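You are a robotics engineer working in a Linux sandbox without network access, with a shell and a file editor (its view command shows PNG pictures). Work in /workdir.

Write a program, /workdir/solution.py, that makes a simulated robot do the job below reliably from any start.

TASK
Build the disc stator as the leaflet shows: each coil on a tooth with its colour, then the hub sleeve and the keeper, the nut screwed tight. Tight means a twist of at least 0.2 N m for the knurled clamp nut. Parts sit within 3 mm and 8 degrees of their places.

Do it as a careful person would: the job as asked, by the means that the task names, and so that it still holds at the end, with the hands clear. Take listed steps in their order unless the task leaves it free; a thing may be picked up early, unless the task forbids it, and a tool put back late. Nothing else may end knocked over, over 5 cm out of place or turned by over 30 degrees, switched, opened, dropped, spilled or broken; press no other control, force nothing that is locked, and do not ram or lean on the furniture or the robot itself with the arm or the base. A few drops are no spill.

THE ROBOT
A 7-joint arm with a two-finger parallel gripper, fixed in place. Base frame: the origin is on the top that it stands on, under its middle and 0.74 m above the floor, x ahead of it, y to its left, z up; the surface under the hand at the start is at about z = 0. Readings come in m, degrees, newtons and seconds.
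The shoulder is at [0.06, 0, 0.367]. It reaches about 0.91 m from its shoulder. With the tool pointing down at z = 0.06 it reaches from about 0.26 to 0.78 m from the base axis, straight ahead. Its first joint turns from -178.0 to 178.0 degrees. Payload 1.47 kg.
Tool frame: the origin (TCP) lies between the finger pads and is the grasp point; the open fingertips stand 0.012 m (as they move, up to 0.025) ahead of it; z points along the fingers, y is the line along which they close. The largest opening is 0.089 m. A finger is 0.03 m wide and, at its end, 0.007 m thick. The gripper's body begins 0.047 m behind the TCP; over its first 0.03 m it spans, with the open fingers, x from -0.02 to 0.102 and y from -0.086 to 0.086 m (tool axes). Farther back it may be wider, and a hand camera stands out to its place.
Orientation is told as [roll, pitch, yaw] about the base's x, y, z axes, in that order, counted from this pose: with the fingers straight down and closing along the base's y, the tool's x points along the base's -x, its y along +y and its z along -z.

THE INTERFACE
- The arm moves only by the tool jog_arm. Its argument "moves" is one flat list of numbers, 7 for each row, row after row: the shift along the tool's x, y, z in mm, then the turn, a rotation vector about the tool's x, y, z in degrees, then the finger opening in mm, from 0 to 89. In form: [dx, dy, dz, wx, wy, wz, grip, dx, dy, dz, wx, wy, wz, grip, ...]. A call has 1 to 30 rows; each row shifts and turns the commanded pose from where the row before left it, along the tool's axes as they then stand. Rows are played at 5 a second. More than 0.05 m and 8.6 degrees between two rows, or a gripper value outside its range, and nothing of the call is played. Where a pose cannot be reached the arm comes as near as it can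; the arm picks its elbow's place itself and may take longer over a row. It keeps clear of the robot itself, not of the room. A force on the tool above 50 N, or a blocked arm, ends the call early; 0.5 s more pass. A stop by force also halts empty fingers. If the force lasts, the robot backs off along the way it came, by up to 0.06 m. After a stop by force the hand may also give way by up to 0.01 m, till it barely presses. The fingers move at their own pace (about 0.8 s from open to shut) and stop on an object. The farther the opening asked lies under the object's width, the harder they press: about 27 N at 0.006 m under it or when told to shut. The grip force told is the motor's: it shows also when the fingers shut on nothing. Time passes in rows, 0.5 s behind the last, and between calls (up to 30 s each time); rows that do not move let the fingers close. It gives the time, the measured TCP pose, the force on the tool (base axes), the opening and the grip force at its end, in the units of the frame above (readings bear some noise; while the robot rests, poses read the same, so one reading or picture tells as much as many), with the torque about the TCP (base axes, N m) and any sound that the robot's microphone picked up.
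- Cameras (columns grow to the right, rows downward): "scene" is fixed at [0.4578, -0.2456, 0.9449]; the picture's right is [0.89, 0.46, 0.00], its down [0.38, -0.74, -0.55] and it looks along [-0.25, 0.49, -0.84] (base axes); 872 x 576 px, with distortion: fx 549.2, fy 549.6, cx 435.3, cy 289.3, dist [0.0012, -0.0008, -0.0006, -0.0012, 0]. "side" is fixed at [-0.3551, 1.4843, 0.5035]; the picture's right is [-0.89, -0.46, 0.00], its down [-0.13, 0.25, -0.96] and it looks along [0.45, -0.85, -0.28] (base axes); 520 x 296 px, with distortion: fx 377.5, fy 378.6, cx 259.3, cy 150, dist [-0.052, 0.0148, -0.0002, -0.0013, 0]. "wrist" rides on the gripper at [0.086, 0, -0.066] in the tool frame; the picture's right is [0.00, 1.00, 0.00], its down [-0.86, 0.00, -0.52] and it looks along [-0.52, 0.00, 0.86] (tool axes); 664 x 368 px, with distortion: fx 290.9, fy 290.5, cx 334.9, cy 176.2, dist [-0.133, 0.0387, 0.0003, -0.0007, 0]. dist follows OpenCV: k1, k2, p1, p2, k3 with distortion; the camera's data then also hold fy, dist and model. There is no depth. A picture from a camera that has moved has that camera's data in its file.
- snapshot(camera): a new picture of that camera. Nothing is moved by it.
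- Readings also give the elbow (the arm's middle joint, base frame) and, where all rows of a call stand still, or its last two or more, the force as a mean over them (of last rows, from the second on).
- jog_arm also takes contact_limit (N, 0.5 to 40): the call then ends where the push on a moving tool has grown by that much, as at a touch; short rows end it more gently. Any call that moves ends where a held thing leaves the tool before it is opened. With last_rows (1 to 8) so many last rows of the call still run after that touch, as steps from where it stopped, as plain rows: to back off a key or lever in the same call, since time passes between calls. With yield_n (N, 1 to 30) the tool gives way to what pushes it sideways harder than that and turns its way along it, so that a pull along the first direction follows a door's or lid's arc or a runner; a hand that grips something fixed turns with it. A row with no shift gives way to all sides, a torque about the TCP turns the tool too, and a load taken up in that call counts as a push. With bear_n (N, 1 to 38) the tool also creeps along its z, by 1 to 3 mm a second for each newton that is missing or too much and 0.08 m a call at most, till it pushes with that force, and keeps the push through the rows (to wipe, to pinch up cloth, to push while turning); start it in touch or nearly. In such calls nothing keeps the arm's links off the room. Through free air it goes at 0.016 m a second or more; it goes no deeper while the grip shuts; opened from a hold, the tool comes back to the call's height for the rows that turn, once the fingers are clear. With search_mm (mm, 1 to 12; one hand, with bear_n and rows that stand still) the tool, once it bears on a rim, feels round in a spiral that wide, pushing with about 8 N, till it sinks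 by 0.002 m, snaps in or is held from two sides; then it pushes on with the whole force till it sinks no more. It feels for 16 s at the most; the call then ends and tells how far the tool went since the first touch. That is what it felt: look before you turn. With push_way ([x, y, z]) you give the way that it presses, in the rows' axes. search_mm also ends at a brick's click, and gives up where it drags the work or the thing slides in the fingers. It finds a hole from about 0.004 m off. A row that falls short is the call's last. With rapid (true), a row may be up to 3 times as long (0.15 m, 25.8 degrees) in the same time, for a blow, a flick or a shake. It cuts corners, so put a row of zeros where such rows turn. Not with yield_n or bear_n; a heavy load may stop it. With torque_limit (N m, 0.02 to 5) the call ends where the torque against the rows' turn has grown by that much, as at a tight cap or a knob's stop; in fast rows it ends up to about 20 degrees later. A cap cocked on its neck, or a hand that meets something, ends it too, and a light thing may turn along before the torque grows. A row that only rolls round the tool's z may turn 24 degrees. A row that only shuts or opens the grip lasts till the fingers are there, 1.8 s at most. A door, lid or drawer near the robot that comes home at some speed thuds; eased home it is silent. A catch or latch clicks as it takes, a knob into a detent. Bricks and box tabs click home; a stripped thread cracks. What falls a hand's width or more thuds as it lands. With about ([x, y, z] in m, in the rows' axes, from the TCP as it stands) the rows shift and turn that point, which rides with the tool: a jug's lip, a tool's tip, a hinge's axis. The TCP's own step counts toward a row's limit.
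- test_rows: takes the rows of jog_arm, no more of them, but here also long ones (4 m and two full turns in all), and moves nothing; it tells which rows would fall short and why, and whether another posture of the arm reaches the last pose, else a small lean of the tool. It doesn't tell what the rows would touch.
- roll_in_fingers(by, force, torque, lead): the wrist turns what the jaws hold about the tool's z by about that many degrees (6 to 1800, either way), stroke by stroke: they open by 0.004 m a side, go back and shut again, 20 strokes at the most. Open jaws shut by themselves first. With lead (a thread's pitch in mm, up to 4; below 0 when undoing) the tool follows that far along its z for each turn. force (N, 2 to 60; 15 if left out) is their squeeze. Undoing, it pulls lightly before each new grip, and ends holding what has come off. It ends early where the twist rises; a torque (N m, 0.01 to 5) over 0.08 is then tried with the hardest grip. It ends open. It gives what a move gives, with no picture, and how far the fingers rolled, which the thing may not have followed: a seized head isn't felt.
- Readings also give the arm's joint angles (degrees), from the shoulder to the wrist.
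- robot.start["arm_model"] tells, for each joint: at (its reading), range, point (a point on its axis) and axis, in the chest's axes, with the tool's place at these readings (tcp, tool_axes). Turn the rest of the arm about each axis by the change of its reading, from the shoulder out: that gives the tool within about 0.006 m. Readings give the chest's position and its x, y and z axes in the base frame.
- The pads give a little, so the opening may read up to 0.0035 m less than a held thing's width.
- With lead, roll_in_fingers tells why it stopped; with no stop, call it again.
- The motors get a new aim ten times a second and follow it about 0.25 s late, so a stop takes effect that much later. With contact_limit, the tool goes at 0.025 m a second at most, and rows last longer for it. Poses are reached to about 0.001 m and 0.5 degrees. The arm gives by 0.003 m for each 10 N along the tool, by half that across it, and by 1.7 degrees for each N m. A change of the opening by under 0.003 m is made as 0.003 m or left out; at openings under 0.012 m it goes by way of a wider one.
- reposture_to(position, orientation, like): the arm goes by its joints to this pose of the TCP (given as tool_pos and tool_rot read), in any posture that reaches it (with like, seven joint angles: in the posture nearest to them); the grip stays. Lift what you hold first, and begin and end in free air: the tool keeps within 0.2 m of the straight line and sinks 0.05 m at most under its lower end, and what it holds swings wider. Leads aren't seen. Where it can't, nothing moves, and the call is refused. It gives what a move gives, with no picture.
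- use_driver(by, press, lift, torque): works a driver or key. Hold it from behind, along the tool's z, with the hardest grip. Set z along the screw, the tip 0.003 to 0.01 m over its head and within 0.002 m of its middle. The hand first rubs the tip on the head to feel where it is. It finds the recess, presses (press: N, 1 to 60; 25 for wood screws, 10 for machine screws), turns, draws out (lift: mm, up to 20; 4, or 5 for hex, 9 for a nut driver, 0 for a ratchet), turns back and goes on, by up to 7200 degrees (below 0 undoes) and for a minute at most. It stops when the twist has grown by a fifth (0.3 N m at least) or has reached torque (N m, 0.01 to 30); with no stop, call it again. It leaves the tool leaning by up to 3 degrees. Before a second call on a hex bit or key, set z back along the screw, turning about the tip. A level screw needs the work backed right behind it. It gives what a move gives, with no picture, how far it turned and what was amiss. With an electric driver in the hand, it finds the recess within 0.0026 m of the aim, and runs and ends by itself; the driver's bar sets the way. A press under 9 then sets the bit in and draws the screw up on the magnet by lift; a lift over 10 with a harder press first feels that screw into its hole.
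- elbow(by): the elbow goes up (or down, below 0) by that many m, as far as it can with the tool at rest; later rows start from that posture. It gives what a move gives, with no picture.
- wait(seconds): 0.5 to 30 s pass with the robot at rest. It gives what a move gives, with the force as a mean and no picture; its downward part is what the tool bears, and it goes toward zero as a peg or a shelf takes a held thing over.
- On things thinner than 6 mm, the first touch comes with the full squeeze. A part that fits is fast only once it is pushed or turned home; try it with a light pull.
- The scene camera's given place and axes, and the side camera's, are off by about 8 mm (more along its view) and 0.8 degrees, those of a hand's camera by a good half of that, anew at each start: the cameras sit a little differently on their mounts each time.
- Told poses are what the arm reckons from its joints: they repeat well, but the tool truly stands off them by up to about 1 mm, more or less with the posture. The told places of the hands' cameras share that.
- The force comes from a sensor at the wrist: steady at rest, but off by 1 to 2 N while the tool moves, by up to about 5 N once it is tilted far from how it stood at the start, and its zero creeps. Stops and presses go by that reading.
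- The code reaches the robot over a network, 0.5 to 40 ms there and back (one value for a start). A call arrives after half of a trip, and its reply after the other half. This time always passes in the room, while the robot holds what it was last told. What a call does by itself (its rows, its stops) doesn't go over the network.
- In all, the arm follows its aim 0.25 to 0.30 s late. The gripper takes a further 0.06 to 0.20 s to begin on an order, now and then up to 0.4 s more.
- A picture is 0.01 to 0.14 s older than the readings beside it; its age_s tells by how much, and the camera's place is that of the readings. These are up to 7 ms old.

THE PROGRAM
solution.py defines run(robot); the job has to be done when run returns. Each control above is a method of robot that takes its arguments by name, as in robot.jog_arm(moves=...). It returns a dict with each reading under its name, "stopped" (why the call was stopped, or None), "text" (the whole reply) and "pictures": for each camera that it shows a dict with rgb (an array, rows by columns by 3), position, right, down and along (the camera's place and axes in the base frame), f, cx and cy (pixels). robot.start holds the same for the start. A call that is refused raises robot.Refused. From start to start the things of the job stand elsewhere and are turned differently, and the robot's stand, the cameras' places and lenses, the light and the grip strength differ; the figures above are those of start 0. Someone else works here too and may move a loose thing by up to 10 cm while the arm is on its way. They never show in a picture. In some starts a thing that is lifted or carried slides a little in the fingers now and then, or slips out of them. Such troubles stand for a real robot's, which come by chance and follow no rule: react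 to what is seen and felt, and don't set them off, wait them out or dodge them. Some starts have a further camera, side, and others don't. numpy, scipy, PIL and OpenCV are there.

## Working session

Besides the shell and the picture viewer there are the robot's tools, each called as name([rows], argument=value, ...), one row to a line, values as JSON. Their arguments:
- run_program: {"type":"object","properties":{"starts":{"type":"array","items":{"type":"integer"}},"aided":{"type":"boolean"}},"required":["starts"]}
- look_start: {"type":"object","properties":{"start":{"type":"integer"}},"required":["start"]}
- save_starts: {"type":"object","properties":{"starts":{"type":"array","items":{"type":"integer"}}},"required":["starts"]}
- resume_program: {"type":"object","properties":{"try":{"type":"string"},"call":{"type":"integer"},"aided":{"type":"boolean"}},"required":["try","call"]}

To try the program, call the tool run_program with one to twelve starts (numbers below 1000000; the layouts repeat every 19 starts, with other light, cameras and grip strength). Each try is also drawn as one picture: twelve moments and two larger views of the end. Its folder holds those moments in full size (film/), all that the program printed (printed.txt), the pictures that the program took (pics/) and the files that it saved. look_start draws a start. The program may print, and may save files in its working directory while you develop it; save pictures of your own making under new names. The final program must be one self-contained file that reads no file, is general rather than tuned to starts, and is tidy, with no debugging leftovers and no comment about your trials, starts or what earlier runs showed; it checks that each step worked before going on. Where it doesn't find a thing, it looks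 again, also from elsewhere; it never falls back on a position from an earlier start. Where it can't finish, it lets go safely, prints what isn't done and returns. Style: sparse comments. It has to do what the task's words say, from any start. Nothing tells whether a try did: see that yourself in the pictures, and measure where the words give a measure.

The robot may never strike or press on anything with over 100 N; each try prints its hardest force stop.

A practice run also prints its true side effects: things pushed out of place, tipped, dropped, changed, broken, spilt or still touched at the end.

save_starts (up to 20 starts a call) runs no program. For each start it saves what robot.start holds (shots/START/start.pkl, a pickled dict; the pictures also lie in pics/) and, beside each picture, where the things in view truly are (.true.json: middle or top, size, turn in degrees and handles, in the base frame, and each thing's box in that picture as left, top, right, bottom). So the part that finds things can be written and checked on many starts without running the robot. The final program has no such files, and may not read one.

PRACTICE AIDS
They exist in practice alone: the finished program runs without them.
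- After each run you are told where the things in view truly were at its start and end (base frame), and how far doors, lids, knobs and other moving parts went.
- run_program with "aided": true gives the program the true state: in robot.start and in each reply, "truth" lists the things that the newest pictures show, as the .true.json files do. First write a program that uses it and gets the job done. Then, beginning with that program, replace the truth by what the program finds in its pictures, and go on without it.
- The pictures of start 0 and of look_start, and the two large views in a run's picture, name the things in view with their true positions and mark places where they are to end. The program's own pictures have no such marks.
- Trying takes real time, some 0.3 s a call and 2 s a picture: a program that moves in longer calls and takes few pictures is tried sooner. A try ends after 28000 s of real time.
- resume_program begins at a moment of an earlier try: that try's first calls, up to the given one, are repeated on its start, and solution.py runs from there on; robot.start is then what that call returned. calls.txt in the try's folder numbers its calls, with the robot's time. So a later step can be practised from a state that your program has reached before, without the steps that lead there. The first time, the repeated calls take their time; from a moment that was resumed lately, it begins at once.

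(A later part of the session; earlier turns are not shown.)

```bash
cd /workdir; cat v/summ.txt | cut -c1-220 | head -320
```

```text
0 [0.1044, 0.4851, 0.253] [0.0, 0.0, -0.1] [79.2, 8.2, 5.8, 119.9, -1.0, 52.0, -94.4] [0.0, 0.0001, 0.367] {'scene': ((576, 872), 549), 'wrist': ((368, 664), 291), 'side': ((296, 520), 378)} [ 0.4578 -0.2456  0.9449]
     toothed stator disc [0.246, 0.348, 0.029] [0.17, 0.17, 0.058] -87.0 0 r=0.43 az=55 ['sc', 'wr', 'si']
     red coil [0.39, 0.32, 0.01] [0.042, 0.048, 0.02] 77.0 0 r=0.50 az=39 ['sc', 'wr', 'si']
     yellow coil [0.205, 0.095, 0.01] [0.042, 0.048, 0.02] -10.0 0 r=0.23 az=25 ['sc', 'wr', 'si']
     blue coil [0.349, 0.689, 0.01] [0.042, 0.048, 0.02] -115.0 0 r=0.77 az=63 ['sc', 'wr', 'si']
     red coil [0.413, -0.057, 0.01] [0.042, 0.048, 0.02] 116.0 0 r=0.42 az=-8 ['sc', 'wr', 'si']
     yellow coil [0.398, 0.43, 0.01] [0.042, 0.048, 0.02] -74.0 0 r=0.59 az=47 ['sc', 'wr', 'si']
     blue coil [0.301, -0.082, 0.01] [0.042, 0.048, 0.02] 164.0 0 r=0.31 az=-15 ['sc', 'wr', 'si']
     red coil [0.477, 0.669, 0.01] [0.042, 0.048, 0.02] 13.0 0 r=0.82 az=55 ['sc', 'wr', 'si']
     yellow coil [0.2, 0.56, 0.01] [0.042, 0.048, 0.02] 26.0 0 r=0.59 az=70 ['sc', 'wr', 'si']
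     blue coil [0.089, 0.255, 0.01] [0.042, 0.048, 0.02] 131.0 0 r=0.27 az=71 ['sc', 'wr', 'si']
     hub sleeve [0.43, 0.033, 0.01] [0.028, 0.028, 0.02] -113.0 0 r=0.43 az=4 ['sc', 'wr', 'si']
     coil keeper [0.383, 0.561, 0.009] [0.084, 0.084, 0.018] -57.0 0 r=0.68 az=56 ['sc', 'wr', 'si']
     knurled clamp nut [0.287, 0.217, 0.008] [0.028, 0.028, 0.016] 84.0 0 r=0.36 az=37 ['sc', 'wr', 'si']
1 [0.1999, 0.3609, 0.3124] [0.0, 0.0, 0.0] [61.4, -14.9, 6.9, 134.9, 2.0, 60.0, -112.8] [-0.0001, 0.0, 0.367] {'scene': ((576, 872), 606), 'wrist': ((368, 664), 291), 'side': ((296, 520), 372)} [ 0.8962 -0.0312  0.8879]
     toothed stator disc [0.405, 0.155, 0.029] [0.17, 0.17, 0.058] -99.0 0 r=0.43 az=21 ['sc', 'wr', 'si']
     red coil [0.171, 0.256, 0.01] [0.042, 0.048, 0.02] 71.0 0 r=0.31 az=56 ['sc', 'wr', 'si']
     yellow coil [0.715, 0.375, 0.01] [0.042, 0.048, 0.02] -23.0 0 r=0.81 az=28 ['sc', 'wr', 'si']
     blue coil [0.316, 0.364, 0.01] [0.042, 0.048, 0.02] -171.0 0 r=0.48 az=49 ['sc', 'wr', 'si']
     red coil [0.405, 0.369, 0.01] [0.042, 0.048, 0.02] -151.0 0 r=0.55 az=42 ['sc', 'wr', 'si']
     yellow coil [0.254, 0.218, 0.01] [0.042, 0.048, 0.02] 174.0 0 r=0.33 az=41 ['sc', 'wr', 'si']
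     blue coil [0.689, 0.15, 0.01] [0.042, 0.048, 0.02] -88.0 0 r=0.71 az=12 ['sc', 'wr', 'si']
     red coil [0.097, 0.357, 0.01] [0.042, 0.048, 0.02] 166.0 0 r=0.37 az=75 ['sc', 'wr', 'si']
     yellow coil [0.029, 0.46, 0.01] [0.042, 0.048, 0.02] 100.0 0 r=0.46 az=86 ['sc', 'wr', 'si']
     blue coil [0.593, 0.257, 0.01] [0.042, 0.048, 0.02] -151.0 0 r=0.65 az=23 ['sc', 'wr', 'si']
     hub sleeve [0.523, 0.442, 0.01] [0.028, 0.028, 0.02] 60.0 0 r=0.68 az=40 ['sc', 'wr', 'si']
     coil keeper [-0.072, 0.247, 0.009] [0.084, 0.084, 0.018] -22.0 0 r=0.26 az=106 ['sc', 'wr', 'si']
     knurled clamp nut [0.547, 0.34, 0.008] [0.028, 0.028, 0.016] -28.0 0 r=0.64 az=32 ['sc', 'wr', 'si']
     leaflet [0.358, 0.599, 0.133] [0.42, 0.193, 0.265] 3.0 0 r=0.70 az=59 ['sc', 'wr', 'si']
2 [0.4749, 0.2446, 0.2733] [0.0, 0.0, -0.1] [9.1, 6.0, 22.0, 119.5, -2.8, 54.9, -147.3] [0.0001, -0.0, 0.367] {'scene': ((576, 872), 769), 'wrist': ((368, 664), 291), 'side': ((296, 520), 378)} [-0.706   0.4166  1.0213]
     toothed stator disc [0.3, 0.259, 0.029] [0.17, 0.17, 0.058] 11.0 0 r=0.40 az=41 ['sc', 'wr', 'si']
     red coil [-0.118, 0.459, 0.01] [0.042, 0.048, 0.02] 51.0 0 r=0.47 az=104 ['sc', 'wr', 'si']
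     yellow coil [0.57, 0.319, 0.01] [0.042, 0.048, 0.02] 8.0 0 r=0.65 az=29 ['sc', 'wr', 'si']
     blue coil [0.001, 0.515, 0.01] [0.042, 0.048, 0.02] -34.0 0 r=0.52 az=90 ['sc', 'wr', 'si']
     red coil [0.759, 0.335, 0.01] [0.042, 0.048, 0.02] -111.0 0 r=0.83 az=24 ['sc', 'wr', 'si']
     yellow coil [0.202, 0.419, 0.01] [0.042, 0.048, 0.02] 14.0 0 r=0.47 az=64 ['sc', 'wr', 'si']
     blue coil [0.589, 0.396, 0.01] [0.042, 0.048, 0.02] 84.0 0 r=0.71 az=34 ['sc', 'wr', 'si']
     red coil [0.098, 0.235, 0.01] [0.042, 0.048, 0.02] 31.0 0 r=0.25 az=67 ['sc', 'wr', 'si']
     yellow coil [0.084, 0.346, 0.01] [0.042, 0.048, 0.02] 35.0 0 r=0.36 az=76 ['sc', 'wr', 'si']
     blue coil [0.447, 0.288, 0.01] [0.042, 0.048, 0.02] -79.0 0 r=0.53 az=33 ['sc', 'wr', 'si']
     hub sleeve [0.664, 0.205, 0.01] [0.028, 0.028, 0.02] 169.0 0 r=0.69 az=17 ['sc', 'wr', 'si']
     coil keeper [-0.065, 0.286, 0.009] [0.084, 0.084, 0.018] 21.0 0 r=0.29 az=103 ['sc', 'wr', 'si']
     knurled clamp nut [0.474, 0.171, 0.008] [0.028, 0.028, 0.016] 127.0 0 r=0.50 az=20 ['sc', 'wr', 'si']
     leaflet [0.279, 0.584, 0.133] [0.42, 0.193, 0.265] 4.0 0 r=0.65 az=64 ['sc', 'wr', 'si']
3 [0.4165, -0.2011, 0.3272] [0.1, -0.1, -0.1] [-37.4, -11.5, 7.4, 129.0, 1.8, 62.3, 149.1] [-0.0001, -0.0, 0.367] {'scene': ((576, 872), 771), 'wrist': ((368, 664), 291), 'side': ((296, 520), 378)} [ 0.7349 -1.2318  0.78
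     toothed stator disc [0.518, -0.156, 0.029] [0.17, 0.17, 0.058] -43.0 0 r=0.54 az=-17 ['sc', 'wr', 'si']
     red coil [0.52, 0.023, 0.01] [0.042, 0.048, 0.02] -141.0 0 r=0.52 az=3 ['sc', 'wr', 'si']
     yellow coil [0.602, -0.291, 0.01] [0.042, 0.048, 0.02] -121.0 0 r=0.67 az=-26 ['sc', 'wr', 'si']
     blue coil [0.392, 0.033, 0.01] [0.042, 0.048, 0.02] 144.0 0 r=0.39 az=5 ['sc', 'wr', 'si']
     red coil [0.731, -0.289, 0.01] [0.042, 0.048, 0.02] 26.0 0 r=0.79 az=-22 ['sc', 'wr', 'si']
     yellow coil [0.37, 0.137, 0.01] [0.042, 0.048, 0.02] -19.0 0 r=0.39 az=20 ['sc', 'wr', 'si']
     blue coil [0.6, -0.446, 0.01] [0.042, 0.048, 0.02] 78.0 0 r=0.75 az=-37 ['sc', 'wr', 'si']
     red coil [0.409, 0.224, 0.01] [0.042, 0.048, 0.02] 61.0 0 r=0.47 az=29 ['sc', 'wr', 'si']
     yellow coil [0.443, 0.103, 0.01] [0.042, 0.048, 0.02] -71.0 0 r=0.45 az=13 ['sc', 'wr', 'si']
     blue coil [0.669, -0.041, 0.01] [0.042, 0.048, 0.02] 43.0 0 r=0.67 az=-4 ['sc', 'wr', 'si']
     hub sleeve [0.745, -0.119, 0.01] [0.028, 0.028, 0.02] 88.0 0 r=0.75 az=-9 ['sc', 'wr', 'si']
     coil keeper [0.25, 0.071, 0.009] [0.084, 0.084, 0.018] -32.0 0 r=0.26 az=16 ['sc', 'wr', 'si']
     knurled clamp nut [0.648, -0.201, 0.008] [0.028, 0.028, 0.016] -153.0 0 r=0.68 az=-17 ['sc', 'wr', 'si']
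4 [0.3171, 0.3019, 0.3231] [0.0, 0.0, 0.0] [43.3, -13.6, 5.9, 131.9, 1.6, 61.7, -131.8] [0.0001, 0.0, 0.367] {'scene': ((576, 872), 771), 'wrist': ((368, 664), 291), 'side': ((296, 520), 378)} [ 0.8981 -1.0921  1.2662]
     toothed stator disc [0.283, -0.075, 0.029] [0.17, 0.17, 0.058] 42.0 0 r=0.29 az=-15 ['sc', 'wr', 'si']
     red coil [0.191, 0.124, 0.01] [0.042, 0.048, 0.02] 23.0 0 r=0.23 az=33 ['sc', 'wr', 'si']
     yellow coil [0.634, -0.215, 0.01] [0.042, 0.048, 0.02] -68.0 0 r=0.67 az=-19 ['sc', 'wr', 'si']
     blue coil [0.234, 0.178, 0.01] [0.042, 0.048, 0.02] 46.0 0 r=0.29 az=37 ['sc', 'wr', 'si']
     red coil [0.515, -0.114, 0.01] [0.042, 0.048, 0.02] -107.0 0 r=0.53 az=-12 ['sc', 'wr', 'si']
     yellow coil [0.444, 0.167, 0.01] [0.042, 0.048, 0.02] -175.0 0 r=0.47 az=21 ['sc', 'wr', 'si']
     blue coil [0.688, -0.084, 0.01] [0.042, 0.048, 0.02] 42.0 0 r=0.69 az=-7 ['sc', 'wr', 'si']
     red coil [0.234, 0.375, 0.01] [0.042, 0.048, 0.02] -170.0 0 r=0.44 az=58 ['sc', 'wr', 'si']
     yellow coil [0.168, 0.225, 0.01] [0.042, 0.048, 0.02] 24.0 0 r=0.28 az=53 ['sc', 'wr', 'si']
     blue coil [0.354, 0.074, 0.01] [0.042, 0.048, 0.02] -61.0 0 r=0.36 az=12 ['sc', 'wr', 'si']
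     hub sleeve [0.599, 0.013, 0.01] [0.028, 0.028, 0.02] 38.0 0 r=0.60 az=1 ['sc', 'wr', 'si']
     coil keeper [0.055, 0.267, 0.009] [0.084, 0.084, 0.018] -72.0 0 r=0.27 az=78 ['sc', 'wr', 'si']
     knurled clamp nut [0.453, -0.014, 0.008] [0.028, 0.028, 0.016] -134.0 0 r=0.45 az=-2 ['sc', 'wr', 'si']
     leaflet [0.582, 0.271, 0.133] [0.42, 0.193, 0.265] -41.0 0 r=0.64 az=25 ['sc', 'wr', 'si']
5 [0.4816, -0.2309, 0.2435] [0.0, 0.0, 0.0] [-25.4, 7.9, -3.4, 122.0, 0.6, 50.2, 150.9] [0.0002, -0.0001, 0.3671] {'scene': ((576, 872), 575), 'wrist': ((368, 664), 291), 'side': ((296, 520), 368)} [-0.2009  0.6525  0.67
     toothed stator disc [0.311, 0.007, 0.029] [0.17, 0.17, 0.058] -45.0 0 r=0.31 az=1 ['sc', 'wr', 'si']
     red coil [0.37, 0.148, 0.01] [0.042, 0.048, 0.02] -170.0 0 r=0.40 az=22 ['sc', 'wr', 'si']
     yellow coil [0.583, -0.276, 0.01] [0.042, 0.048, 0.02] -59.0 0 r=0.65 az=-25 ['sc', 'wr', 'si']
     blue coil [0.014, 0.336, 0.01] [0.042, 0.048, 0.02] 40.0 0 r=0.34 az=88 ['sc', 'wr', 'si']
     red coil [0.55, -0.106, 0.01] [0.042, 0.048, 0.02] 34.0 0 r=0.56 az=-11 ['sc', 'wr', 'si']
     yellow coil [0.444, -0.053, 0.01] [0.042, 0.048, 0.02] 18.0 0 r=0.45 az=-7 ['sc', 'wr', 'si']
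     blue coil [0.519, 0.002, 0.01] [0.042, 0.048, 0.02] -39.0 0 r=0.52 az=0 ['sc', 'wr', 'si']
     red coil [0.203, 0.307, 0.01] [0.042, 0.048, 0.02] -84.0 0 r=0.37 az=57 ['sc', 'wr', 'si']
     yellow coil [0.311, 0.208, 0.01] [0.042, 0.048, 0.02] 102.0 0 r=0.37 az=34 ['sc', 'wr', 'si']
     blue coil [0.439, -0.198, 0.01] [0.042, 0.048, 0.02] 8.0 0 r=0.48 az=-24 ['sc', 'wr', 'si']
     hub sleeve [0.586, -0.174, 0.01] [0.028, 0.028, 0.02] -64.0 0 r=0.61 az=-17 ['sc', 'wr', 'si']
     coil keeper [0.189, 0.162, 0.009] [0.084, 0.084, 0.018] -93.0 0 r=0.25 az=41 ['sc', 'wr', 'si']
     knurled clamp nut [0.541, -0.206, 0.008] [0.028, 0.028, 0.016] 25.0 0 r=0.58 az=-21 ['sc', 'wr', 'si']
6 [-0.0063, -0.3745, 0.2609] [0.0, 0.0, 0.0] [-104.9, -12.1, 4.8, 141.4, 1.3, 50.7, 79.0] [0.0002, -0.0002, 0.3671] {'scene': ((576, 872), 517), 'wrist': ((368, 664), 291), 'side': ((296, 520), 378)} [ 0.0266 -0.8652  0.
     toothed stator disc [0.242, -0.377, 0.029] [0.17, 0.17, 0.058] -95.0 0 r=0.45 az=-57 ['sc', 'wr', 'si']
     red coil [0.353, 0.099, 0.01] [0.042, 0.048, 0.02] 102.0 0 r=0.37 az=16 ['sc', 'wr', 'si']
     yellow coil [0.459, -0.598, 0.01] [0.042, 0.048, 0.02] 17.0 0 r=0.75 az=-52 ['sc', 'wr', 'si']
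     blue coil [0.434, -0.048, 0.01] [0.042, 0.048, 0.02] -2.0 0 r=0.44 az=-6 ['sc', 'wr', 'si']
     red coil [0.18, -0.535, 0.01] [0.042, 0.048, 0.02] 33.0 0 r=0.56 az=-71 ['sc', 'wr', 'si']
     yellow coil [0.387, -0.231, 0.01] [0.042, 0.048, 0.02] -170.0 0 r=0.45 az=-31 ['sc', 'wr', 'si']
     blue coil [0.275, -0.612, 0.01] [0.042, 0.048, 0.02] -151.0 0 r=0.67 az=-66 ['sc', 'wr', 'si']
     red coil [0.359, -0.099, 0.01] [0.042, 0.048, 0.02] -62.0 0 r=0.37 az=-15 ['sc', 'wr', 'si']
     yellow coil [0.388, -0.415, 0.01] [0.042, 0.048, 0.02] -141.0 0 r=0.57 az=-47 ['sc', 'wr', 'si']
     blue coil [0.119, -0.673, 0.01] [0.042, 0.048, 0.02] -14.0 0 r=0.68 az=-80 ['sc', 'wr', 'si']
     hub sleeve [0.34, -0.572, 0.01] [0.028, 0.028, 0.02] -55.0 0 r=0.67 az=-59 ['sc', 'wr', 'si']
     coil keeper [0.187, -0.155, 0.009] [0.084, 0.084, 0.018] -116.0 0 r=0.24 az=-40 ['sc', 'wr', 'si']
     knurled clamp nut [0.451, -0.491, 0.008] [0.028, 0.028, 0.016] 5.0 0 r=0.67 az=-47 ['sc', 'wr', 'si']
7 [0.0258, 0.4427, 0.2778] [0.1, 0.0, 0.1] [87.5, -1.6, 6.9, 127.3, 0.2, 54.2, -85.9] [-0.0001, 0.0001, 0.367] {'scene': ((576, 872), 722), 'wrist': ((368, 664), 291), 'side': ((296, 520), 378)} [-0.1368  0.9453  0.8195]
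     toothed stator disc [0.234, 0.413, 0.029] [0.17, 0.17, 0.058] -112.0 0 r=0.47 az=60 ['sc', 'wr', 'si']
     red coil [0.241, 0.614, 0.01] [0.042, 0.048, 0.02] -2.0 0 r=0.66 az=69 ['sc', 'wr', 'si']
     yellow coil [0.262, 0.11, 0.01] [0.042, 0.048, 0.02] 30.0 0 r=0.28 az=23 ['sc', 'wr', 'si']
     blue coil [0.17, 0.634, 0.01] [0.042, 0.048, 0.02] -2.0 0 r=0.66 az=75 ['sc', 'wr', 'si']
     red coil [0.064, 0.266, 0.01] [0.042, 0.048, 0.02] 87.0 0 r=0.27 az=76 ['sc', 'wr', 'si']
     yellow coil [0.416, 0.518, 0.01] [0.042, 0.048, 0.02] -51.0 0 r=0.66 az=51 ['sc', 'wr', 'si']
     blue coil [0.283, 0.011, 0.01] [0.042, 0.048, 0.02] 101.0 0 r=0.28 az=2 ['sc', 'wr', 'si']
     red coil [0.4, 0.74, 0.01] [0.042, 0.048, 0.02] 154.0 0 r=0.84 az=62 ['sc', 'wr', 'si']
     yellow coil [0.343, 0.606, 0.01] [0.042, 0.048, 0.02] -33.0 0 r=0.70 az=60 ['sc', 'wr', 'si']
     blue coil [0.434, 0.312, 0.01] [0.042, 0.048, 0.02] -148.0 0 r=0.53 az=36 ['sc', 'wr', 'si']
     hub sleeve [0.359, 0.2, 0.01] [0.028, 0.028, 0.02] -160.0 0 r=0.41 az=29 ['sc', 'wr', 'si']
     coil keeper [0.275, 0.756, 0.009] [0.084, 0.084, 0.018] -62.0 0 r=0.80 az=70 ['sc', 'wr', 'si']
     knurled clamp nut [0.351, 0.143, 0.008] [0.028, 0.028, 0.016] 122.0 0 r=0.38 az=22 ['sc', 'wr', 'si']
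8 [0.4605, -0.0487, 0.2619] [0.0, 0.0, 0.0] [-95.4, -52.0, 75.9, 132.5, 52.6, 74.0, 132.6] [0.0, -0.0, 0.3668] {'scene': ((576, 872), 746), 'wrist': ((368, 664), 291), 'side': ((296, 520), 378)} [-0.1592 -1.1904  0.9186]
     toothed stator disc [0.272, -0.298, 0.029] [0.17, 0.17, 0.058] -168.0 0 r=0.40 az=-48 ['sc', 'wr', 'si']
     red coil [0.201, -0.153, 0.01] [0.042, 0.048, 0.02] 5.0 0 r=0.25 az=-37 ['sc', 'wr', 'si']
     yellow coil [0.161, -0.635, 0.01] [0.042, 0.048, 0.02] 144.0 0 r=0.66 az=-76 ['sc', 'wr', 'si']
     blue coil [0.405, 0.149, 0.01] [0.042, 0.048, 0.02] 176.0 0 r=0.43 az=20 ['sc', 'wr', 'si']
     red coil [0.271, -0.465, 0.01] [0.042, 0.048, 0.02] -39.0 0 r=0.54 az=-60 ['sc', 'wr', 'si']
     yellow coil [0.279, -0.07, 0.01] [0.042, 0.048, 0.02] -5.0 0 r=0.29 az=-14 ['sc', 'wr', 'si']
     blue coil [0.321, -0.541, 0.01] [0.042, 0.048, 0.02] -8.0 0 r=0.63 az=-59 ['sc', 'wr', 'si']
     red coil [0.356, -0.022, 0.01] [0.042, 0.048, 0.02] -131.0 0 r=0.36 az=-4 ['sc', 'wr', 'si']
     yellow coil [0.445, -0.303, 0.01] [0.042, 0.048, 0.02] -110.0 0 r=0.54 az=-34 ['sc', 'wr', 'si']
     blue coil [0.421, -0.553, 0.01] [0.042, 0.048, 0.02] 7.0 0 r=0.70 az=-53 ['sc', 'wr', 'si']
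     hub sleeve [0.162, -0.54, 0.01] [0.028, 0.028, 0.02] 180.0 0 r=0.56 az=-73 ['sc', 'wr', 'si']
     coil keeper [0.178, -0.005, 0.009] [0.084, 0.084, 0.018] -124.0 0 r=0.18 az=-2 ['sc', 'wr', 'si']
     knurled clamp nut [0.382, -0.49, 0.008] [0.028, 0.028, 0.016] -164.0 0 r=0.62 az=-52 ['sc', 'wr', 'si']
     leaflet [0.604, -0.303, 0.133] [0.42, 0.193, 0.265] -93.0 0 r=0.68 az=-27 ['sc', 'wr', 'si']
9 [0.4418, -0.1391, 0.3057] [0.1, -0.1, -0.1] [-108.6, -53.1, 70.4, 128.0, 49.9, 80.9, 120.2] [0.0, 0.0, 0.367] {'scene': ((576, 872), 643), 'wrist': ((368, 664), 291), 'side': ((296, 520), 378)} [ 0.0602 -1.0386  0.7589
     toothed stator disc [0.28, -0.403, 0.029] [0.17, 0.17, 0.058] -92.0 0 r=0.49 az=-55 ['sc', 'wr', 'si']
     red coil [0.556, -0.084, 0.01] [0.042, 0.048, 0.02] -103.0 0 r=0.56 az=-9 ['sc', 'wr', 'si']
     yellow coil [0.286, -0.606, 0.01] [0.042, 0.048, 0.02] -99.0 0 r=0.67 az=-65 ['sc', 'wr', 'si']
     blue coil [0.294, -0.227, 0.01] [0.042, 0.048, 0.02] -109.0 0 r=0.37 az=-38 ['sc', 'wr', 'si']
     red coil [0.118, -0.573, 0.01] [0.042, 0.048, 0.02] 50.0 0 r=0.59 az=-78 ['sc', 'wr', 'si']
     yellow coil [0.412, -0.331, 0.01] [0.042, 0.048, 0.02] 13.0 0 r=0.53 az=-39 ['sc', 'wr', 'si']
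     blue coil [0.322, -0.698, 0.01] [0.042, 0.048, 0.02] -74.0 0 r=0.77 az=-65 ['sc', 'wr', 'si']
     red coil [0.369, -0.125, 0.01] [0.042, 0.048, 0.02] 176.0 0 r=0.39 az=-19 ['sc', 'wr', 'si']
< truncated 32 characters > 0.01] [0.042, 0.048, 0.02] -161.0 0 r=0.47 az=-34 ['sc', 'wr', 'si']
     blue coil [0.113, -0.397, 0.01] [0.042, 0.048, 0.02] -144.0 0 r=0.41 az=-74 ['sc', 'wr', 'si']
     hub sleeve [0.397, -0.611, 0.01] [0.028, 0.028, 0.02] -100.0 0 r=0.73 az=-57 ['sc', 'wr', 'si']
     coil keeper [0.289, 0.02, 0.009] [0.084, 0.084, 0.018] -73.0 0 r=0.29 az=4 ['sc', 'wr', 'si']
     knurled clamp nut [0.413, -0.468, 0.008] [0.028, 0.028, 0.016] 112.0 0 r=0.62 az=-49 ['sc', 'wr', 'si']
     leaflet [0.583, -0.437, 0.133] [0.42, 0.193, 0.265] -80.0 0 r=0.73 az=-37 ['sc', 'wr', 'si']
10 [0.453, 0.0296, 0.3285] [0.0, 0.0, -0.1] [82.2, -41.1, -64.2, 129.1, -37.7, 75.4, -144.0] [-0.0001, 0.0, 0.367] {'scene': ((576, 872), 762), 'wrist': ((368, 664), 291), 'side': ((296, 520), 378)} [ 0.5441 -1.0024  0.9
     toothed stator disc [0.159, -0.212, 0.029] [0.17, 0.17, 0.058] 166.0 0 r=0.27 az=-53 ['sc', 'wr', 'si']
     red coil [0.16, 0.067, 0.01] [0.042, 0.048, 0.02] 9.0 0 r=0.17 az=23 ['sc', 'wr', 'si']
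     yellow coil [0.477, -0.364, 0.01] [0.042, 0.048, 0.02] 172.0 0 r=0.60 az=-37 ['sc', 'wr', 'si']
     blue coil [0.223, 0.411, 0.01] [0.042, 0.048, 0.02] -132.0 0 r=0.47 az=62 ['sc', 'wr', 'si']
     red coil [0.353, -0.222, 0.01] [0.042, 0.048, 0.02] -65.0 0 r=0.42 az=-32 ['sc', 'wr', 'si']
     yellow coil [0.208, 0.162, 0.01] [0.042, 0.048, 0.02] -77.0 0 r=0.26 az=38 ['sc', 'wr', 'si']
     blue coil [0.253, -0.389, 0.01] [0.042, 0.048, 0.02] -60.0 0 r=0.46 az=-57 ['sc', 'wr', 'si']
     red coil [0.381, 0.299, 0.01] [0.042, 0.048, 0.02] -60.0 0 r=0.48 az=38 ['sc', 'wr', 'si']
     yellow coil [0.434, 0.196, 0.01] [0.042, 0.048, 0.02] 57.0 0 r=0.48 az=24 ['sc', 'wr', 'si']
     blue coil [0.373, 0.061, 0.01] [0.042, 0.048, 0.02] -164.0 0 r=0.38 az=9 ['sc', 'wr', 'si']
     hub sleeve [0.327, -0.364, 0.01] [0.028, 0.028, 0.02] -145.0 0 r=0.49 az=-48 ['sc', 'wr', 'si']
     coil keeper [0.142, 0.268, 0.009] [0.084, 0.084, 0.018] -55.0 0 r=0.30 az=62 ['sc', 'wr', 'si']
     knurled clamp nut [0.168, -0.48, 0.008] [0.028, 0.028, 0.016] -72.0 0 r=0.51 az=-71 ['sc', 'wr', 'si']
     leaflet [0.609, -0.097, 0.133] [0.42, 0.193, 0.265] -87.0 0 r=0.62 az=-9 ['sc', 'wr', 'si']
11 [0.0439, 0.5297, 0.2609] [0.0, 0.0, 0.0] [85.7, 15.2, 6.5, 109.1, -2.1, 55.8, -86.8] [-0.0003, 0.0, 0.367] {'scene': ((576, 872), 627), 'wrist': ((368, 664), 291), 'side': ((296, 520), 378)} [ 0.649  -0.0991  0.9289]
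     toothed stator disc [0.231, 0.348, 0.029] [0.17, 0.17, 0.058] 0.0 0 r=0.42 az=56 ['sc', 'wr', 'si']
     red coil [0.188, 0.177, 0.01] [0.042, 0.048, 0.02] 172.0 0 r=0.26 az=43 ['sc', 'wr', 'si']
     yellow coil [0.562, 0.488, 0.01] [0.042, 0.048, 0.02] 157.0 0 r=0.74 az=41 ['sc', 'wr', 'si']
     blue coil [0.048, 0.42, 0.01] [0.042, 0.048, 0.02] 40.0 0 r=0.42 az=83 ['sc', 'wr', 'si']
     red coil [0.497, 0.103, 0.01] [0.042, 0.048, 0.02] 135.0 0 r=0.51 az=12 ['sc', 'wr', 'si']
     yellow coil [-0.079, 0.368, 0.01] [0.042, 0.048, 0.02] -119.0 0 r=0.38 az=102 ['sc', 'wr', 'si']
     blue coil [0.458, 0.394, 0.01] [0.042, 0.048, 0.02] 67.0 0 r=0.60 az=41 ['sc', 'wr', 'si']
     red coil [-0.212, 0.389, 0.01] [0.042, 0.048, 0.02] 126.0 0 r=0.44 az=119 ['sc', 'wr', 'si']
     yellow coil [0.05, 0.319, 0.01] [0.042, 0.048, 0.02] -6.0 0 r=0.32 az=81 ['sc', 'wr', 'si']
     blue coil [0.283, 0.185, 0.01] [0.042, 0.048, 0.02] -49.0 0 r=0.34 az=33 ['sc', 'wr', 'si']
     hub sleeve [0.472, 0.179, 0.01] [0.028, 0.028, 0.02] -28.0 0 r=0.50 az=21 ['sc', 'wr', 'si']
     coil keeper [-0.038, 0.26, 0.009] [0.084, 0.084, 0.018] -9.0 0 r=0.26 az=98 ['sc', 'wr', 'si']
     knurled clamp nut [0.365, 0.151, 0.008] [0.028, 0.028, 0.016] -136.0 0 r=0.40 az=22 ['sc', 'wr', 'si']
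     leaflet [0.11, 0.574, 0.133] [0.42, 0.193, 0.265] 1.0 0 r=0.58 az=79 ['sc', 'wr', 'si']
12 [0.5152, 0.015, 0.304] [0.0, 0.0, -0.1] [-83.4, 35.7, 97.6, 120.0, -37.9, 70.2, -149.2] [0.0, -0.0001, 0.3671] {'scene': ((576, 872), 706), 'wrist': ((368, 664), 291), 'side': ((296, 520), 378)} [ 0.5196 -0.9427  0.71
     toothed stator disc [0.417, -0.028, 0.029] [0.17, 0.17, 0.058] -45.0 0 r=0.42 az=-4 ['sc', 'wr', 'si']
     red coil [0.57, 0.013, 0.01] [0.042, 0.048, 0.02] 30.0 0 r=0.57 az=1 ['sc', 'wr', 'si']
     yellow coil [0.286, -0.167, 0.01] [0.042, 0.048, 0.02] 150.0 0 r=0.33 az=-30 ['sc', 'wr', 'si']
     blue coil [0.254, 0.078, 0.01] [0.042, 0.048, 0.02] 95.0 0 r=0.27 az=17 ['sc', 'wr', 'si']
     red coil [0.597, -0.094, 0.01] [0.042, 0.048, 0.02] -151.0 0 r=0.60 az=-9 ['sc', 'wr', 'si']
     yellow coil [0.358, 0.156, 0.01] [0.042, 0.048, 0.02] 102.0 0 r=0.39 az=24 ['sc', 'wr', 'si']
     blue coil [0.697, -0.136, 0.01] [0.042, 0.048, 0.02] -64.0 0 r=0.71 az=-11 ['sc', 'wr', 'si']
     red coil [0.438, 0.282, 0.01] [0.042, 0.048, 0.02] -154.0 0 r=0.52 az=33 ['sc', 'wr', 'si']
     yellow coil [0.185, 0.174, 0.01] [0.042, 0.048, 0.02] 69.0 0 r=0.25 az=43 ['sc', 'wr', 'si']
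     blue coil [0.45, -0.263, 0.01] [0.042, 0.048, 0.02] -69.0 0 r=0.52 az=-30 ['sc', 'wr', 'si']
     hub sleeve [0.624, -0.438, 0.01] [0.028, 0.028, 0.02] 159.0 0 r=0.76 az=-35 ['sc', 'wr', 'si']
     coil keeper [0.302, 0.437, 0.009] [0.084, 0.084, 0.018] -145.0 0 r=0.53 az=55 ['sc', 'wr', 'si']
     knurled clamp nut [0.744, -0.209, 0.008] [0.028, 0.028, 0.016] 172.0 0 r=0.77 az=-16 ['sc', 'wr', 'si']
     leaflet [0.681, 0.145, 0.133] [0.42, 0.193, 0.265] -45.0 0 r=0.70 az=12 ['sc', 'wr', 'si']
13 [0.0396, 0.358, 0.2457] [-0.1, 0.0, 0.0] [87.1, -14.8, 6.1, 146.7, 2.1, 48.2, -88.4] [0.0001, -0.0001, 0.3669] {'scene': ((576, 872), 745), 'wrist': ((368, 664), 291), 'side': ((296, 520), 378)} [0.8742 0.1156 0.8156]
     toothed stator disc [0.231, 0.184, 0.029] [0.17, 0.17, 0.058] 179.0 0 r=0.30 az=39 ['sc', 'wr', 'si']
     red coil [-0.131, 0.229, 0.01] [0.042, 0.048, 0.02] -74.0 0 r=0.26 az=120 ['sc', 'wr', 'si']
     yellow coil [0.466, 0.413, 0.01] [0.042, 0.048, 0.02] 76.0 0 r=0.62 az=42 ['sc', 'wr', 'si']
     blue coil [0.092, 0.263, 0.01] [0.042, 0.048, 0.02] 68.0 0 r=0.28 az=71 ['sc', 'wr', 'si']
     red coil [0.485, 0.082, 0.01] [0.042, 0.048, 0.02] 117.0 0 r=0.49 az=10 ['sc', 'wr', 'si']
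     yellow coil [0.223, 0.37, 0.01] [0.042, 0.048, 0.02] -19.0 0 r=0.43 az=59 ['sc', 'wr', 'si']
     blue coil [0.377, 0.091, 0.01] [0.042, 0.048, 0.02] 176.0 0 r=0.39 az=14 ['sc', 'wr', 'si']
     red coil [-0.002, 0.319, 0.01] [0.042, 0.048, 0.02] -111.0 0 r=0.32 az=90 ['sc', 'wr', 'si']
     yellow coil [0.127, 0.407, 0.01] [0.042, 0.048, 0.02] -91.0 0 r=0.43 az=73 ['sc', 'wr', 'si']
     blue coil [0.386, 0.251, 0.01] [0.042, 0.048, 0.02] -104.0 0 r=0.46 az=33 ['sc', 'wr', 'si']
     hub sleeve [0.535, 0.485, 0.01] [0.028, 0.028, 0.02] 17.0 0 r=0.72 az=42 ['sc', 'wr', 'si']
     coil keeper [0.02, 0.417, 0.009] [0.084, 0.084, 0.018] 175.0 0 r=0.42 az=87 ['sc', 'wr', 'si']
     knurled clamp nut [0.373, 0.39, 0.008] [0.028, 0.028, 0.016] 155.0 0 r=0.54 az=46 ['sc', 'wr', 'si']
     leaflet [0.239, 0.6, 0.133] [0.42, 0.193, 0.265] 5.0 0 r=0.65 az=68 ['sc', 'wr', 'si']
     small bore guide [-0.31, 0.218, 0.022] [0.028, 0.028, 0.044] 0.0 0 r=0.38 az=145 ['sc', 'wr', 'si']
     small square core [-0.333, 0.295, 0.013] [0.042, 0.042, 0.026] 10.0 0 r=0.44 az=138 ['sc', 'wr', 'si']
14 [0.1814, -0.3146, 0.3504] [0.0, 0.0, 0.0] [-73.9, -27.0, 4.3, 138.6, 2.1, 68.3, 109.2] [-0.0, -0.0001, 0.367] {'scene': ((576, 872), 683), 'wrist': ((368, 664), 291), 'side': ((296, 520), 378)} [ 1.0804 -0.631   0.668
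     toothed stator disc [0.446, -0.26, 0.029] [0.17, 0.17, 0.058] 163.0 0 r=0.52 az=-30 ['sc', 'wr', 'si']
     red coil [0.241, -0.281, 0.01] [0.042, 0.048, 0.02] -166.0 0 r=0.37 az=-49 ['sc', 'wr', 'si']
     yellow coil [0.6, -0.145, 0.01] [0.042, 0.048, 0.02] -151.0 0 r=0.62 az=-14 ['sc', 'wr', 'si']
     blue coil [0.484, -0.104, 0.01] [0.042, 0.048, 0.02] 4.0 0 r=0.50 az=-12 ['sc', 'wr', 'si']
     red coil [0.632, -0.336, 0.01] [0.042, 0.048, 0.02] 68.0 0 r=0.72 az=-28 ['sc', 'wr', 'si']
     yellow coil [0.178, -0.174, 0.01] [0.042, 0.048, 0.02] -48.0 0 r=0.25 az=-44 ['sc', 'wr', 'si']
     blue coil [0.704, -0.23, 0.01] [0.042, 0.048, 0.02] -8.0 0 r=0.74 az=-18 ['sc', 'wr', 'si']
     red coil [0.214, -0.037, 0.01] [0.042, 0.048, 0.02] 123.0 0 r=0.22 az=-10 ['sc', 'wr', 'si']
     yellow coil [0.162, 0.071, 0.01] [0.042, 0.048, 0.02] 32.0 0 r=0.18 az=24 ['sc', 'wr', 'si']
     blue coil [0.685, -0.016, 0.01] [0.042, 0.048, 0.02] 47.0 0 r=0.69 az=-1 ['sc', 'wr', 'si']
     hub sleeve [0.85, -0.107, 0.01] [0.028, 0.028, 0.02] -168.0 0 r=0.86 az=-7 ['sc', 'wr', 'si']
     coil keeper [0.036, -0.183, 0.009] [0.084, 0.084, 0.018] -134.0 0 r=0.19 az=-79 ['sc', 'wr', 'si']
     knurled clamp nut [0.794, -0.228, 0.008] [0.028, 0.028, 0.016] -169.0 0 r=0.83 az=-16 ['sc', 'wr', 'si']
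15 [0.135, 0.4362, 0.341] [0.0, 0.0, 0.0] [73.5, -5.6, 6.5, 120.8, 0.7, 64.8, -100.3] [0.0, 0.0001, 0.3669] {'scene': ((576, 872), 712), 'wrist': ((368, 664), 291), 'side': ((296, 520), 378)} [ 0.909  -0.3981  1.2236]
     toothed stator disc [0.35, 0.085, 0.029] [0.17, 0.17, 0.058] -67.0 0 r=0.36 az=14 ['sc', 'wr', 'si']
     red coil [0.156, 0.123, 0.01] [0.042, 0.048, 0.02] 35.0 0 r=0.20 az=38 ['sc', 'wr', 'si']
     yellow coil [0.602, 0.176, 0.01] [0.042, 0.048, 0.02] 55.0 0 r=0.63 az=16 ['sc', 'wr', 'si']
     blue coil [0.203, 0.365, 0.01] [0.042, 0.048, 0.02] 150.0 0 r=0.42 az=61 ['sc', 'wr', 'si']
     red coil [0.571, 0.262, 0.01] [0.042, 0.048, 0.02] -36.0 0 r=0.63 az=25 ['sc', 'wr', 'si']
     yellow coil [0.236, 0.264, 0.01] [0.042, 0.048, 0.02] -115.0 0 r=0.35 az=48 ['sc', 'wr', 'si']
     blue coil [0.694, 0.059, 0.01] [0.042, 0.048, 0.02] -178.0 0 r=0.70 az=5 ['sc', 'wr', 'si']
     red coil [-0.127, 0.281, 0.01] [0.042, 0.048, 0.02] 51.0 0 r=0.31 az=114 ['sc', 'wr', 'si']
     yellow coil [0.107, 0.37, 0.01] [0.042, 0.048, 0.02] -160.0 0 r=0.39 az=74 ['sc', 'wr', 'si']
     blue coil [0.369, 0.251, 0.01] [0.042, 0.048, 0.02] 113.0 0 r=0.45 az=34 ['sc', 'wr', 'si']
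     hub sleeve [0.742, 0.147, 0.01] [0.028, 0.028, 0.02] -66.0 0 r=0.76 az=11 ['sc', 'wr', 'si']
     coil keeper [0.057, 0.248, 0.009] [0.084, 0.084, 0.018] -32.0 0 r=0.25 az=77 ['sc', 'wr', 'si']
     knurled clamp nut [0.408, 0.37, 0.008] [0.028, 0.028, 0.016] -5.0 0 r=0.55 az=42 ['sc', 'wr', 'si']
     leaflet [0.268, 0.536, 0.133] [0.42, 0.193, 0.265] 3.0 0 r=0.60 az=63 ['sc', 'wr', 'si']
16 [0.284, -0.3015, 0.3157] [0.0, 0.0, 0.1] [-59.6, -17.4, 5.7, 136.5, 1.9, 60.8, 124.9] [-0.0, 0.0001, 0.367] {'scene': ((576, 872), 660), 'wrist': ((368, 664), 291), 'side': ((296, 520), 378)} [ 0.6668 -0.7563  0.8009]
     toothed stator disc [0.453, -0.064, 0.029] [0.17, 0.17, 0.058] -45.0 0 r=0.46 az=-8 ['sc', 'wr', 'si']
     red coil [0.35, 0.023, 0.01] [0.042, 0.048, 0.02] 47.0 0 r=0.35 az=4 ['sc', 'wr', 'si']
     yellow coil [0.363, -0.182, 0.01] [0.042, 0.048, 0.02] 18.0 0 r=0.41 az=-27 ['sc', 'wr', 'si']
     blue coil [0.25, 0.113, 0.01] [0.042, 0.048, 0.02] 37.0 0 r=0.27 az=24 ['sc', 'wr', 'si']
     red coil [0.467, -0.381, 0.01] [0.042, 0.048, 0.02] -163.0 0 r=0.60 az=-39 ['sc', 'wr', 'si']
     yellow coil [0.492, 0.078, 0.01] [0.042, 0.048, 0.02] -57.0 0 r=0.50 az=9 ['sc', 'wr', 'si']
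     blue coil [0.761, -0.301, 0.01] [0.042, 0.048, 0.02] -19.0 0 r=0.82 az=-22 ['sc', 'wr', 'si']
     red coil [0.329, 0.174, 0.01] [0.042, 0.048, 0.02] -25.0 0 r=0.37 az=28 ['sc', 'wr', 'si']
     yellow coil [0.442, 0.133, 0.01] [0.042, 0.048, 0.02] 122.0 0 r=0.46 az=17 ['sc', 'wr', 'si']
     blue coil [0.468, -0.233, 0.01] [0.042, 0.048, 0.02] -26.0 0 r=0.52 az=-26 ['sc', 'wr', 'si']
     hub sleeve [0.54, -0.176, 0.01] [0.028, 0.028, 0.02] 94.0 0 r=0.57 az=-18 ['sc', 'wr', 'si']
     coil keeper [0.199, 0.256, 0.009] [0.084, 0.084, 0.018] 136.0 0 r=0.32 az=52 ['sc', 'wr', 'si']
     knurled clamp nut [0.619, -0.136, 0.008] [0.028, 0.028, 0.016] -127.0 0 r=0.63 az=-12 ['sc', 'wr', 'si']
17 [0.4355, 0.3089, 0.345] [0.0, 0.0, 0.0] [32.3, 2.5, 7.2, 111.0, -0.4, 66.5, -140.3] [0.0001, 0.0, 0.3669] {'scene': ((576, 872), 591), 'wrist': ((368, 664), 291), 'side': ((296, 520), 372)} [ 0.4465 -0.5566  0.8949]
     toothed stator disc [0.393, -0.019, 0.029] [0.17, 0.17, 0.058] -44.0 0 r=0.39 az=-3 ['sc', 'wr', 'si']
     red coil [0.522, 0.087, 0.01] [0.042, 0.048, 0.02] 21.0 0 r=0.53 az=9 ['sc', 'wr', 'si']
     yellow coil [0.772, -0.014, 0.01] [0.042, 0.048, 0.02] -124.0 0 r=0.77 az=-1 ['sc', 'wr', 'si']
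     blue coil [0.293, 0.352, 0.01] [0.042, 0.048, 0.02] -136.0 0 r=0.46 az=50 ['sc', 'wr', 'si']
     red coil [0.333, -0.195, 0.01] [0.042, 0.048, 0.02] 70.0 0 r=0.39 az=-30 ['sc', 'wr', 'si']
     yellow coil [0.32, 0.115, 0.01] [0.042, 0.048, 0.02] -95.0 0 r=0.34 az=20 ['sc', 'wr', 'si']
     blue coil [0.779, -0.119, 0.01] [0.042, 0.048, 0.02] -171.0 0 r=0.79 az=-9 ['sc', 'wr', 'si']
     red coil [0.26, 0.232, 0.01] [0.042, 0.048, 0.02] 149.0 0 r=0.35 az=42 ['sc', 'wr', 'si']
     yellow coil [0.441, 0.159, 0.01] [0.042, 0.048, 0.02] 7.0 0 r=0.47 az=20 ['sc', 'wr', 'si']
     blue coil [0.509, -0.18, 0.01] [0.042, 0.048, 0.02] -11.0 0 r=0.54 az=-19 ['sc', 'wr', 'si']
     hub sleeve [0.537, -0.301, 0.01] [0.028, 0.028, 0.02] -161.0 0 r=0.62 az=-29 ['sc', 'wr', 'si']
     coil keeper [0.194, 0.077, 0.009] [0.084, 0.084, 0.018] -69.0 0 r=0.21 az=22 ['sc', 'wr', 'si']
     knurled clamp nut [0.681, -0.08, 0.008] [0.028, 0.028, 0.016] -169.0 0 r=0.69 az=-7 ['sc', 'wr', 'si']
     leaflet [0.596, 0.219, 0.133] [0.42, 0.193, 0.265] -44.0 0 r=0.63 az=20 ['sc', 'wr', 'si']
18 [0.0422, -0.526, 0.2532] [0.0, 0.0, 0.0] [-86.8, 15.1, -5.5, 110.6, 1.8, 54.4, 86.9] [0.0, -0.0, 0.3669] {'scene': ((576, 872), 771), 'wrist': ((368, 664), 291), 'side': ((296, 520), 378)} [ 0.4329 -0.949   1.2494]
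     toothed stator disc [0.236, -0.207, 0.029] [0.17, 0.17, 0.058] -88.0 0 r=0.31 az=-41 ['sc', 'wr', 'si']
     red coil [0.068, -0.167, 0.01] [0.042, 0.048, 0.02] -65.0 0 r=0.18 az=-68 ['sc', 'wr', 'si']
     yellow coil [0.368, -0.623, 0.01] [0.042, 0.048, 0.02] 38.0 0 r=0.72 az=-59 ['sc', 'wr', 'si']
     blue coil [0.335, 0.02, 0.01] [0.042, 0.048, 0.02] 1.0 0 r=0.34 az=3 ['sc', 'wr', 'si']
     red coil [0.307, -0.393, 0.01] [0.042, 0.048, 0.02] 151.0 0 r=0.50 az=-52 ['sc', 'wr', 'si']
     yellow coil [0.36, 0.122, 0.01] [0.042, 0.048, 0.02] 144.0 0 r=0.38 az=19 ['sc', 'wr', 'si']
     blue coil [0.255, -0.581, 0.01] [0.042, 0.048, 0.02] 179.0 0 r=0.63 az=-66 ['sc', 'wr', 'si']
     red coil [0.344, 0.218, 0.01] [0.042, 0.048, 0.02] 64.0 0 r=0.41 az=32 ['sc', 'wr', 'si']
     yellow coil [0.186, -0.065, 0.01] [0.042, 0.048, 0.02] -21.0 0 r=0.20 az=-19 ['sc', 'wr', 'si']
     blue coil [0.05, -0.536, 0.01] [0.042, 0.048, 0.02] 167.0 0 r=0.54 az=-85 ['sc', 'wr', 'si']
     hub sleeve [0.379, -0.289, 0.01] [0.028, 0.028, 0.02] 168.0 0 r=0.48 az=-37 ['sc', 'wr', 'si']
     coil keeper [0.217, 0.099, 0.009] [0.084, 0.084, 0.018] -98.0 0 r=0.24 az=25 ['sc', 'wr', 'si']
     knurled clamp nut [0.215, -0.364, 0.008] [0.028, 0.028, 0.016] -77.0 0 r=0.42 az=-59 ['sc', 'wr', 'si']
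```

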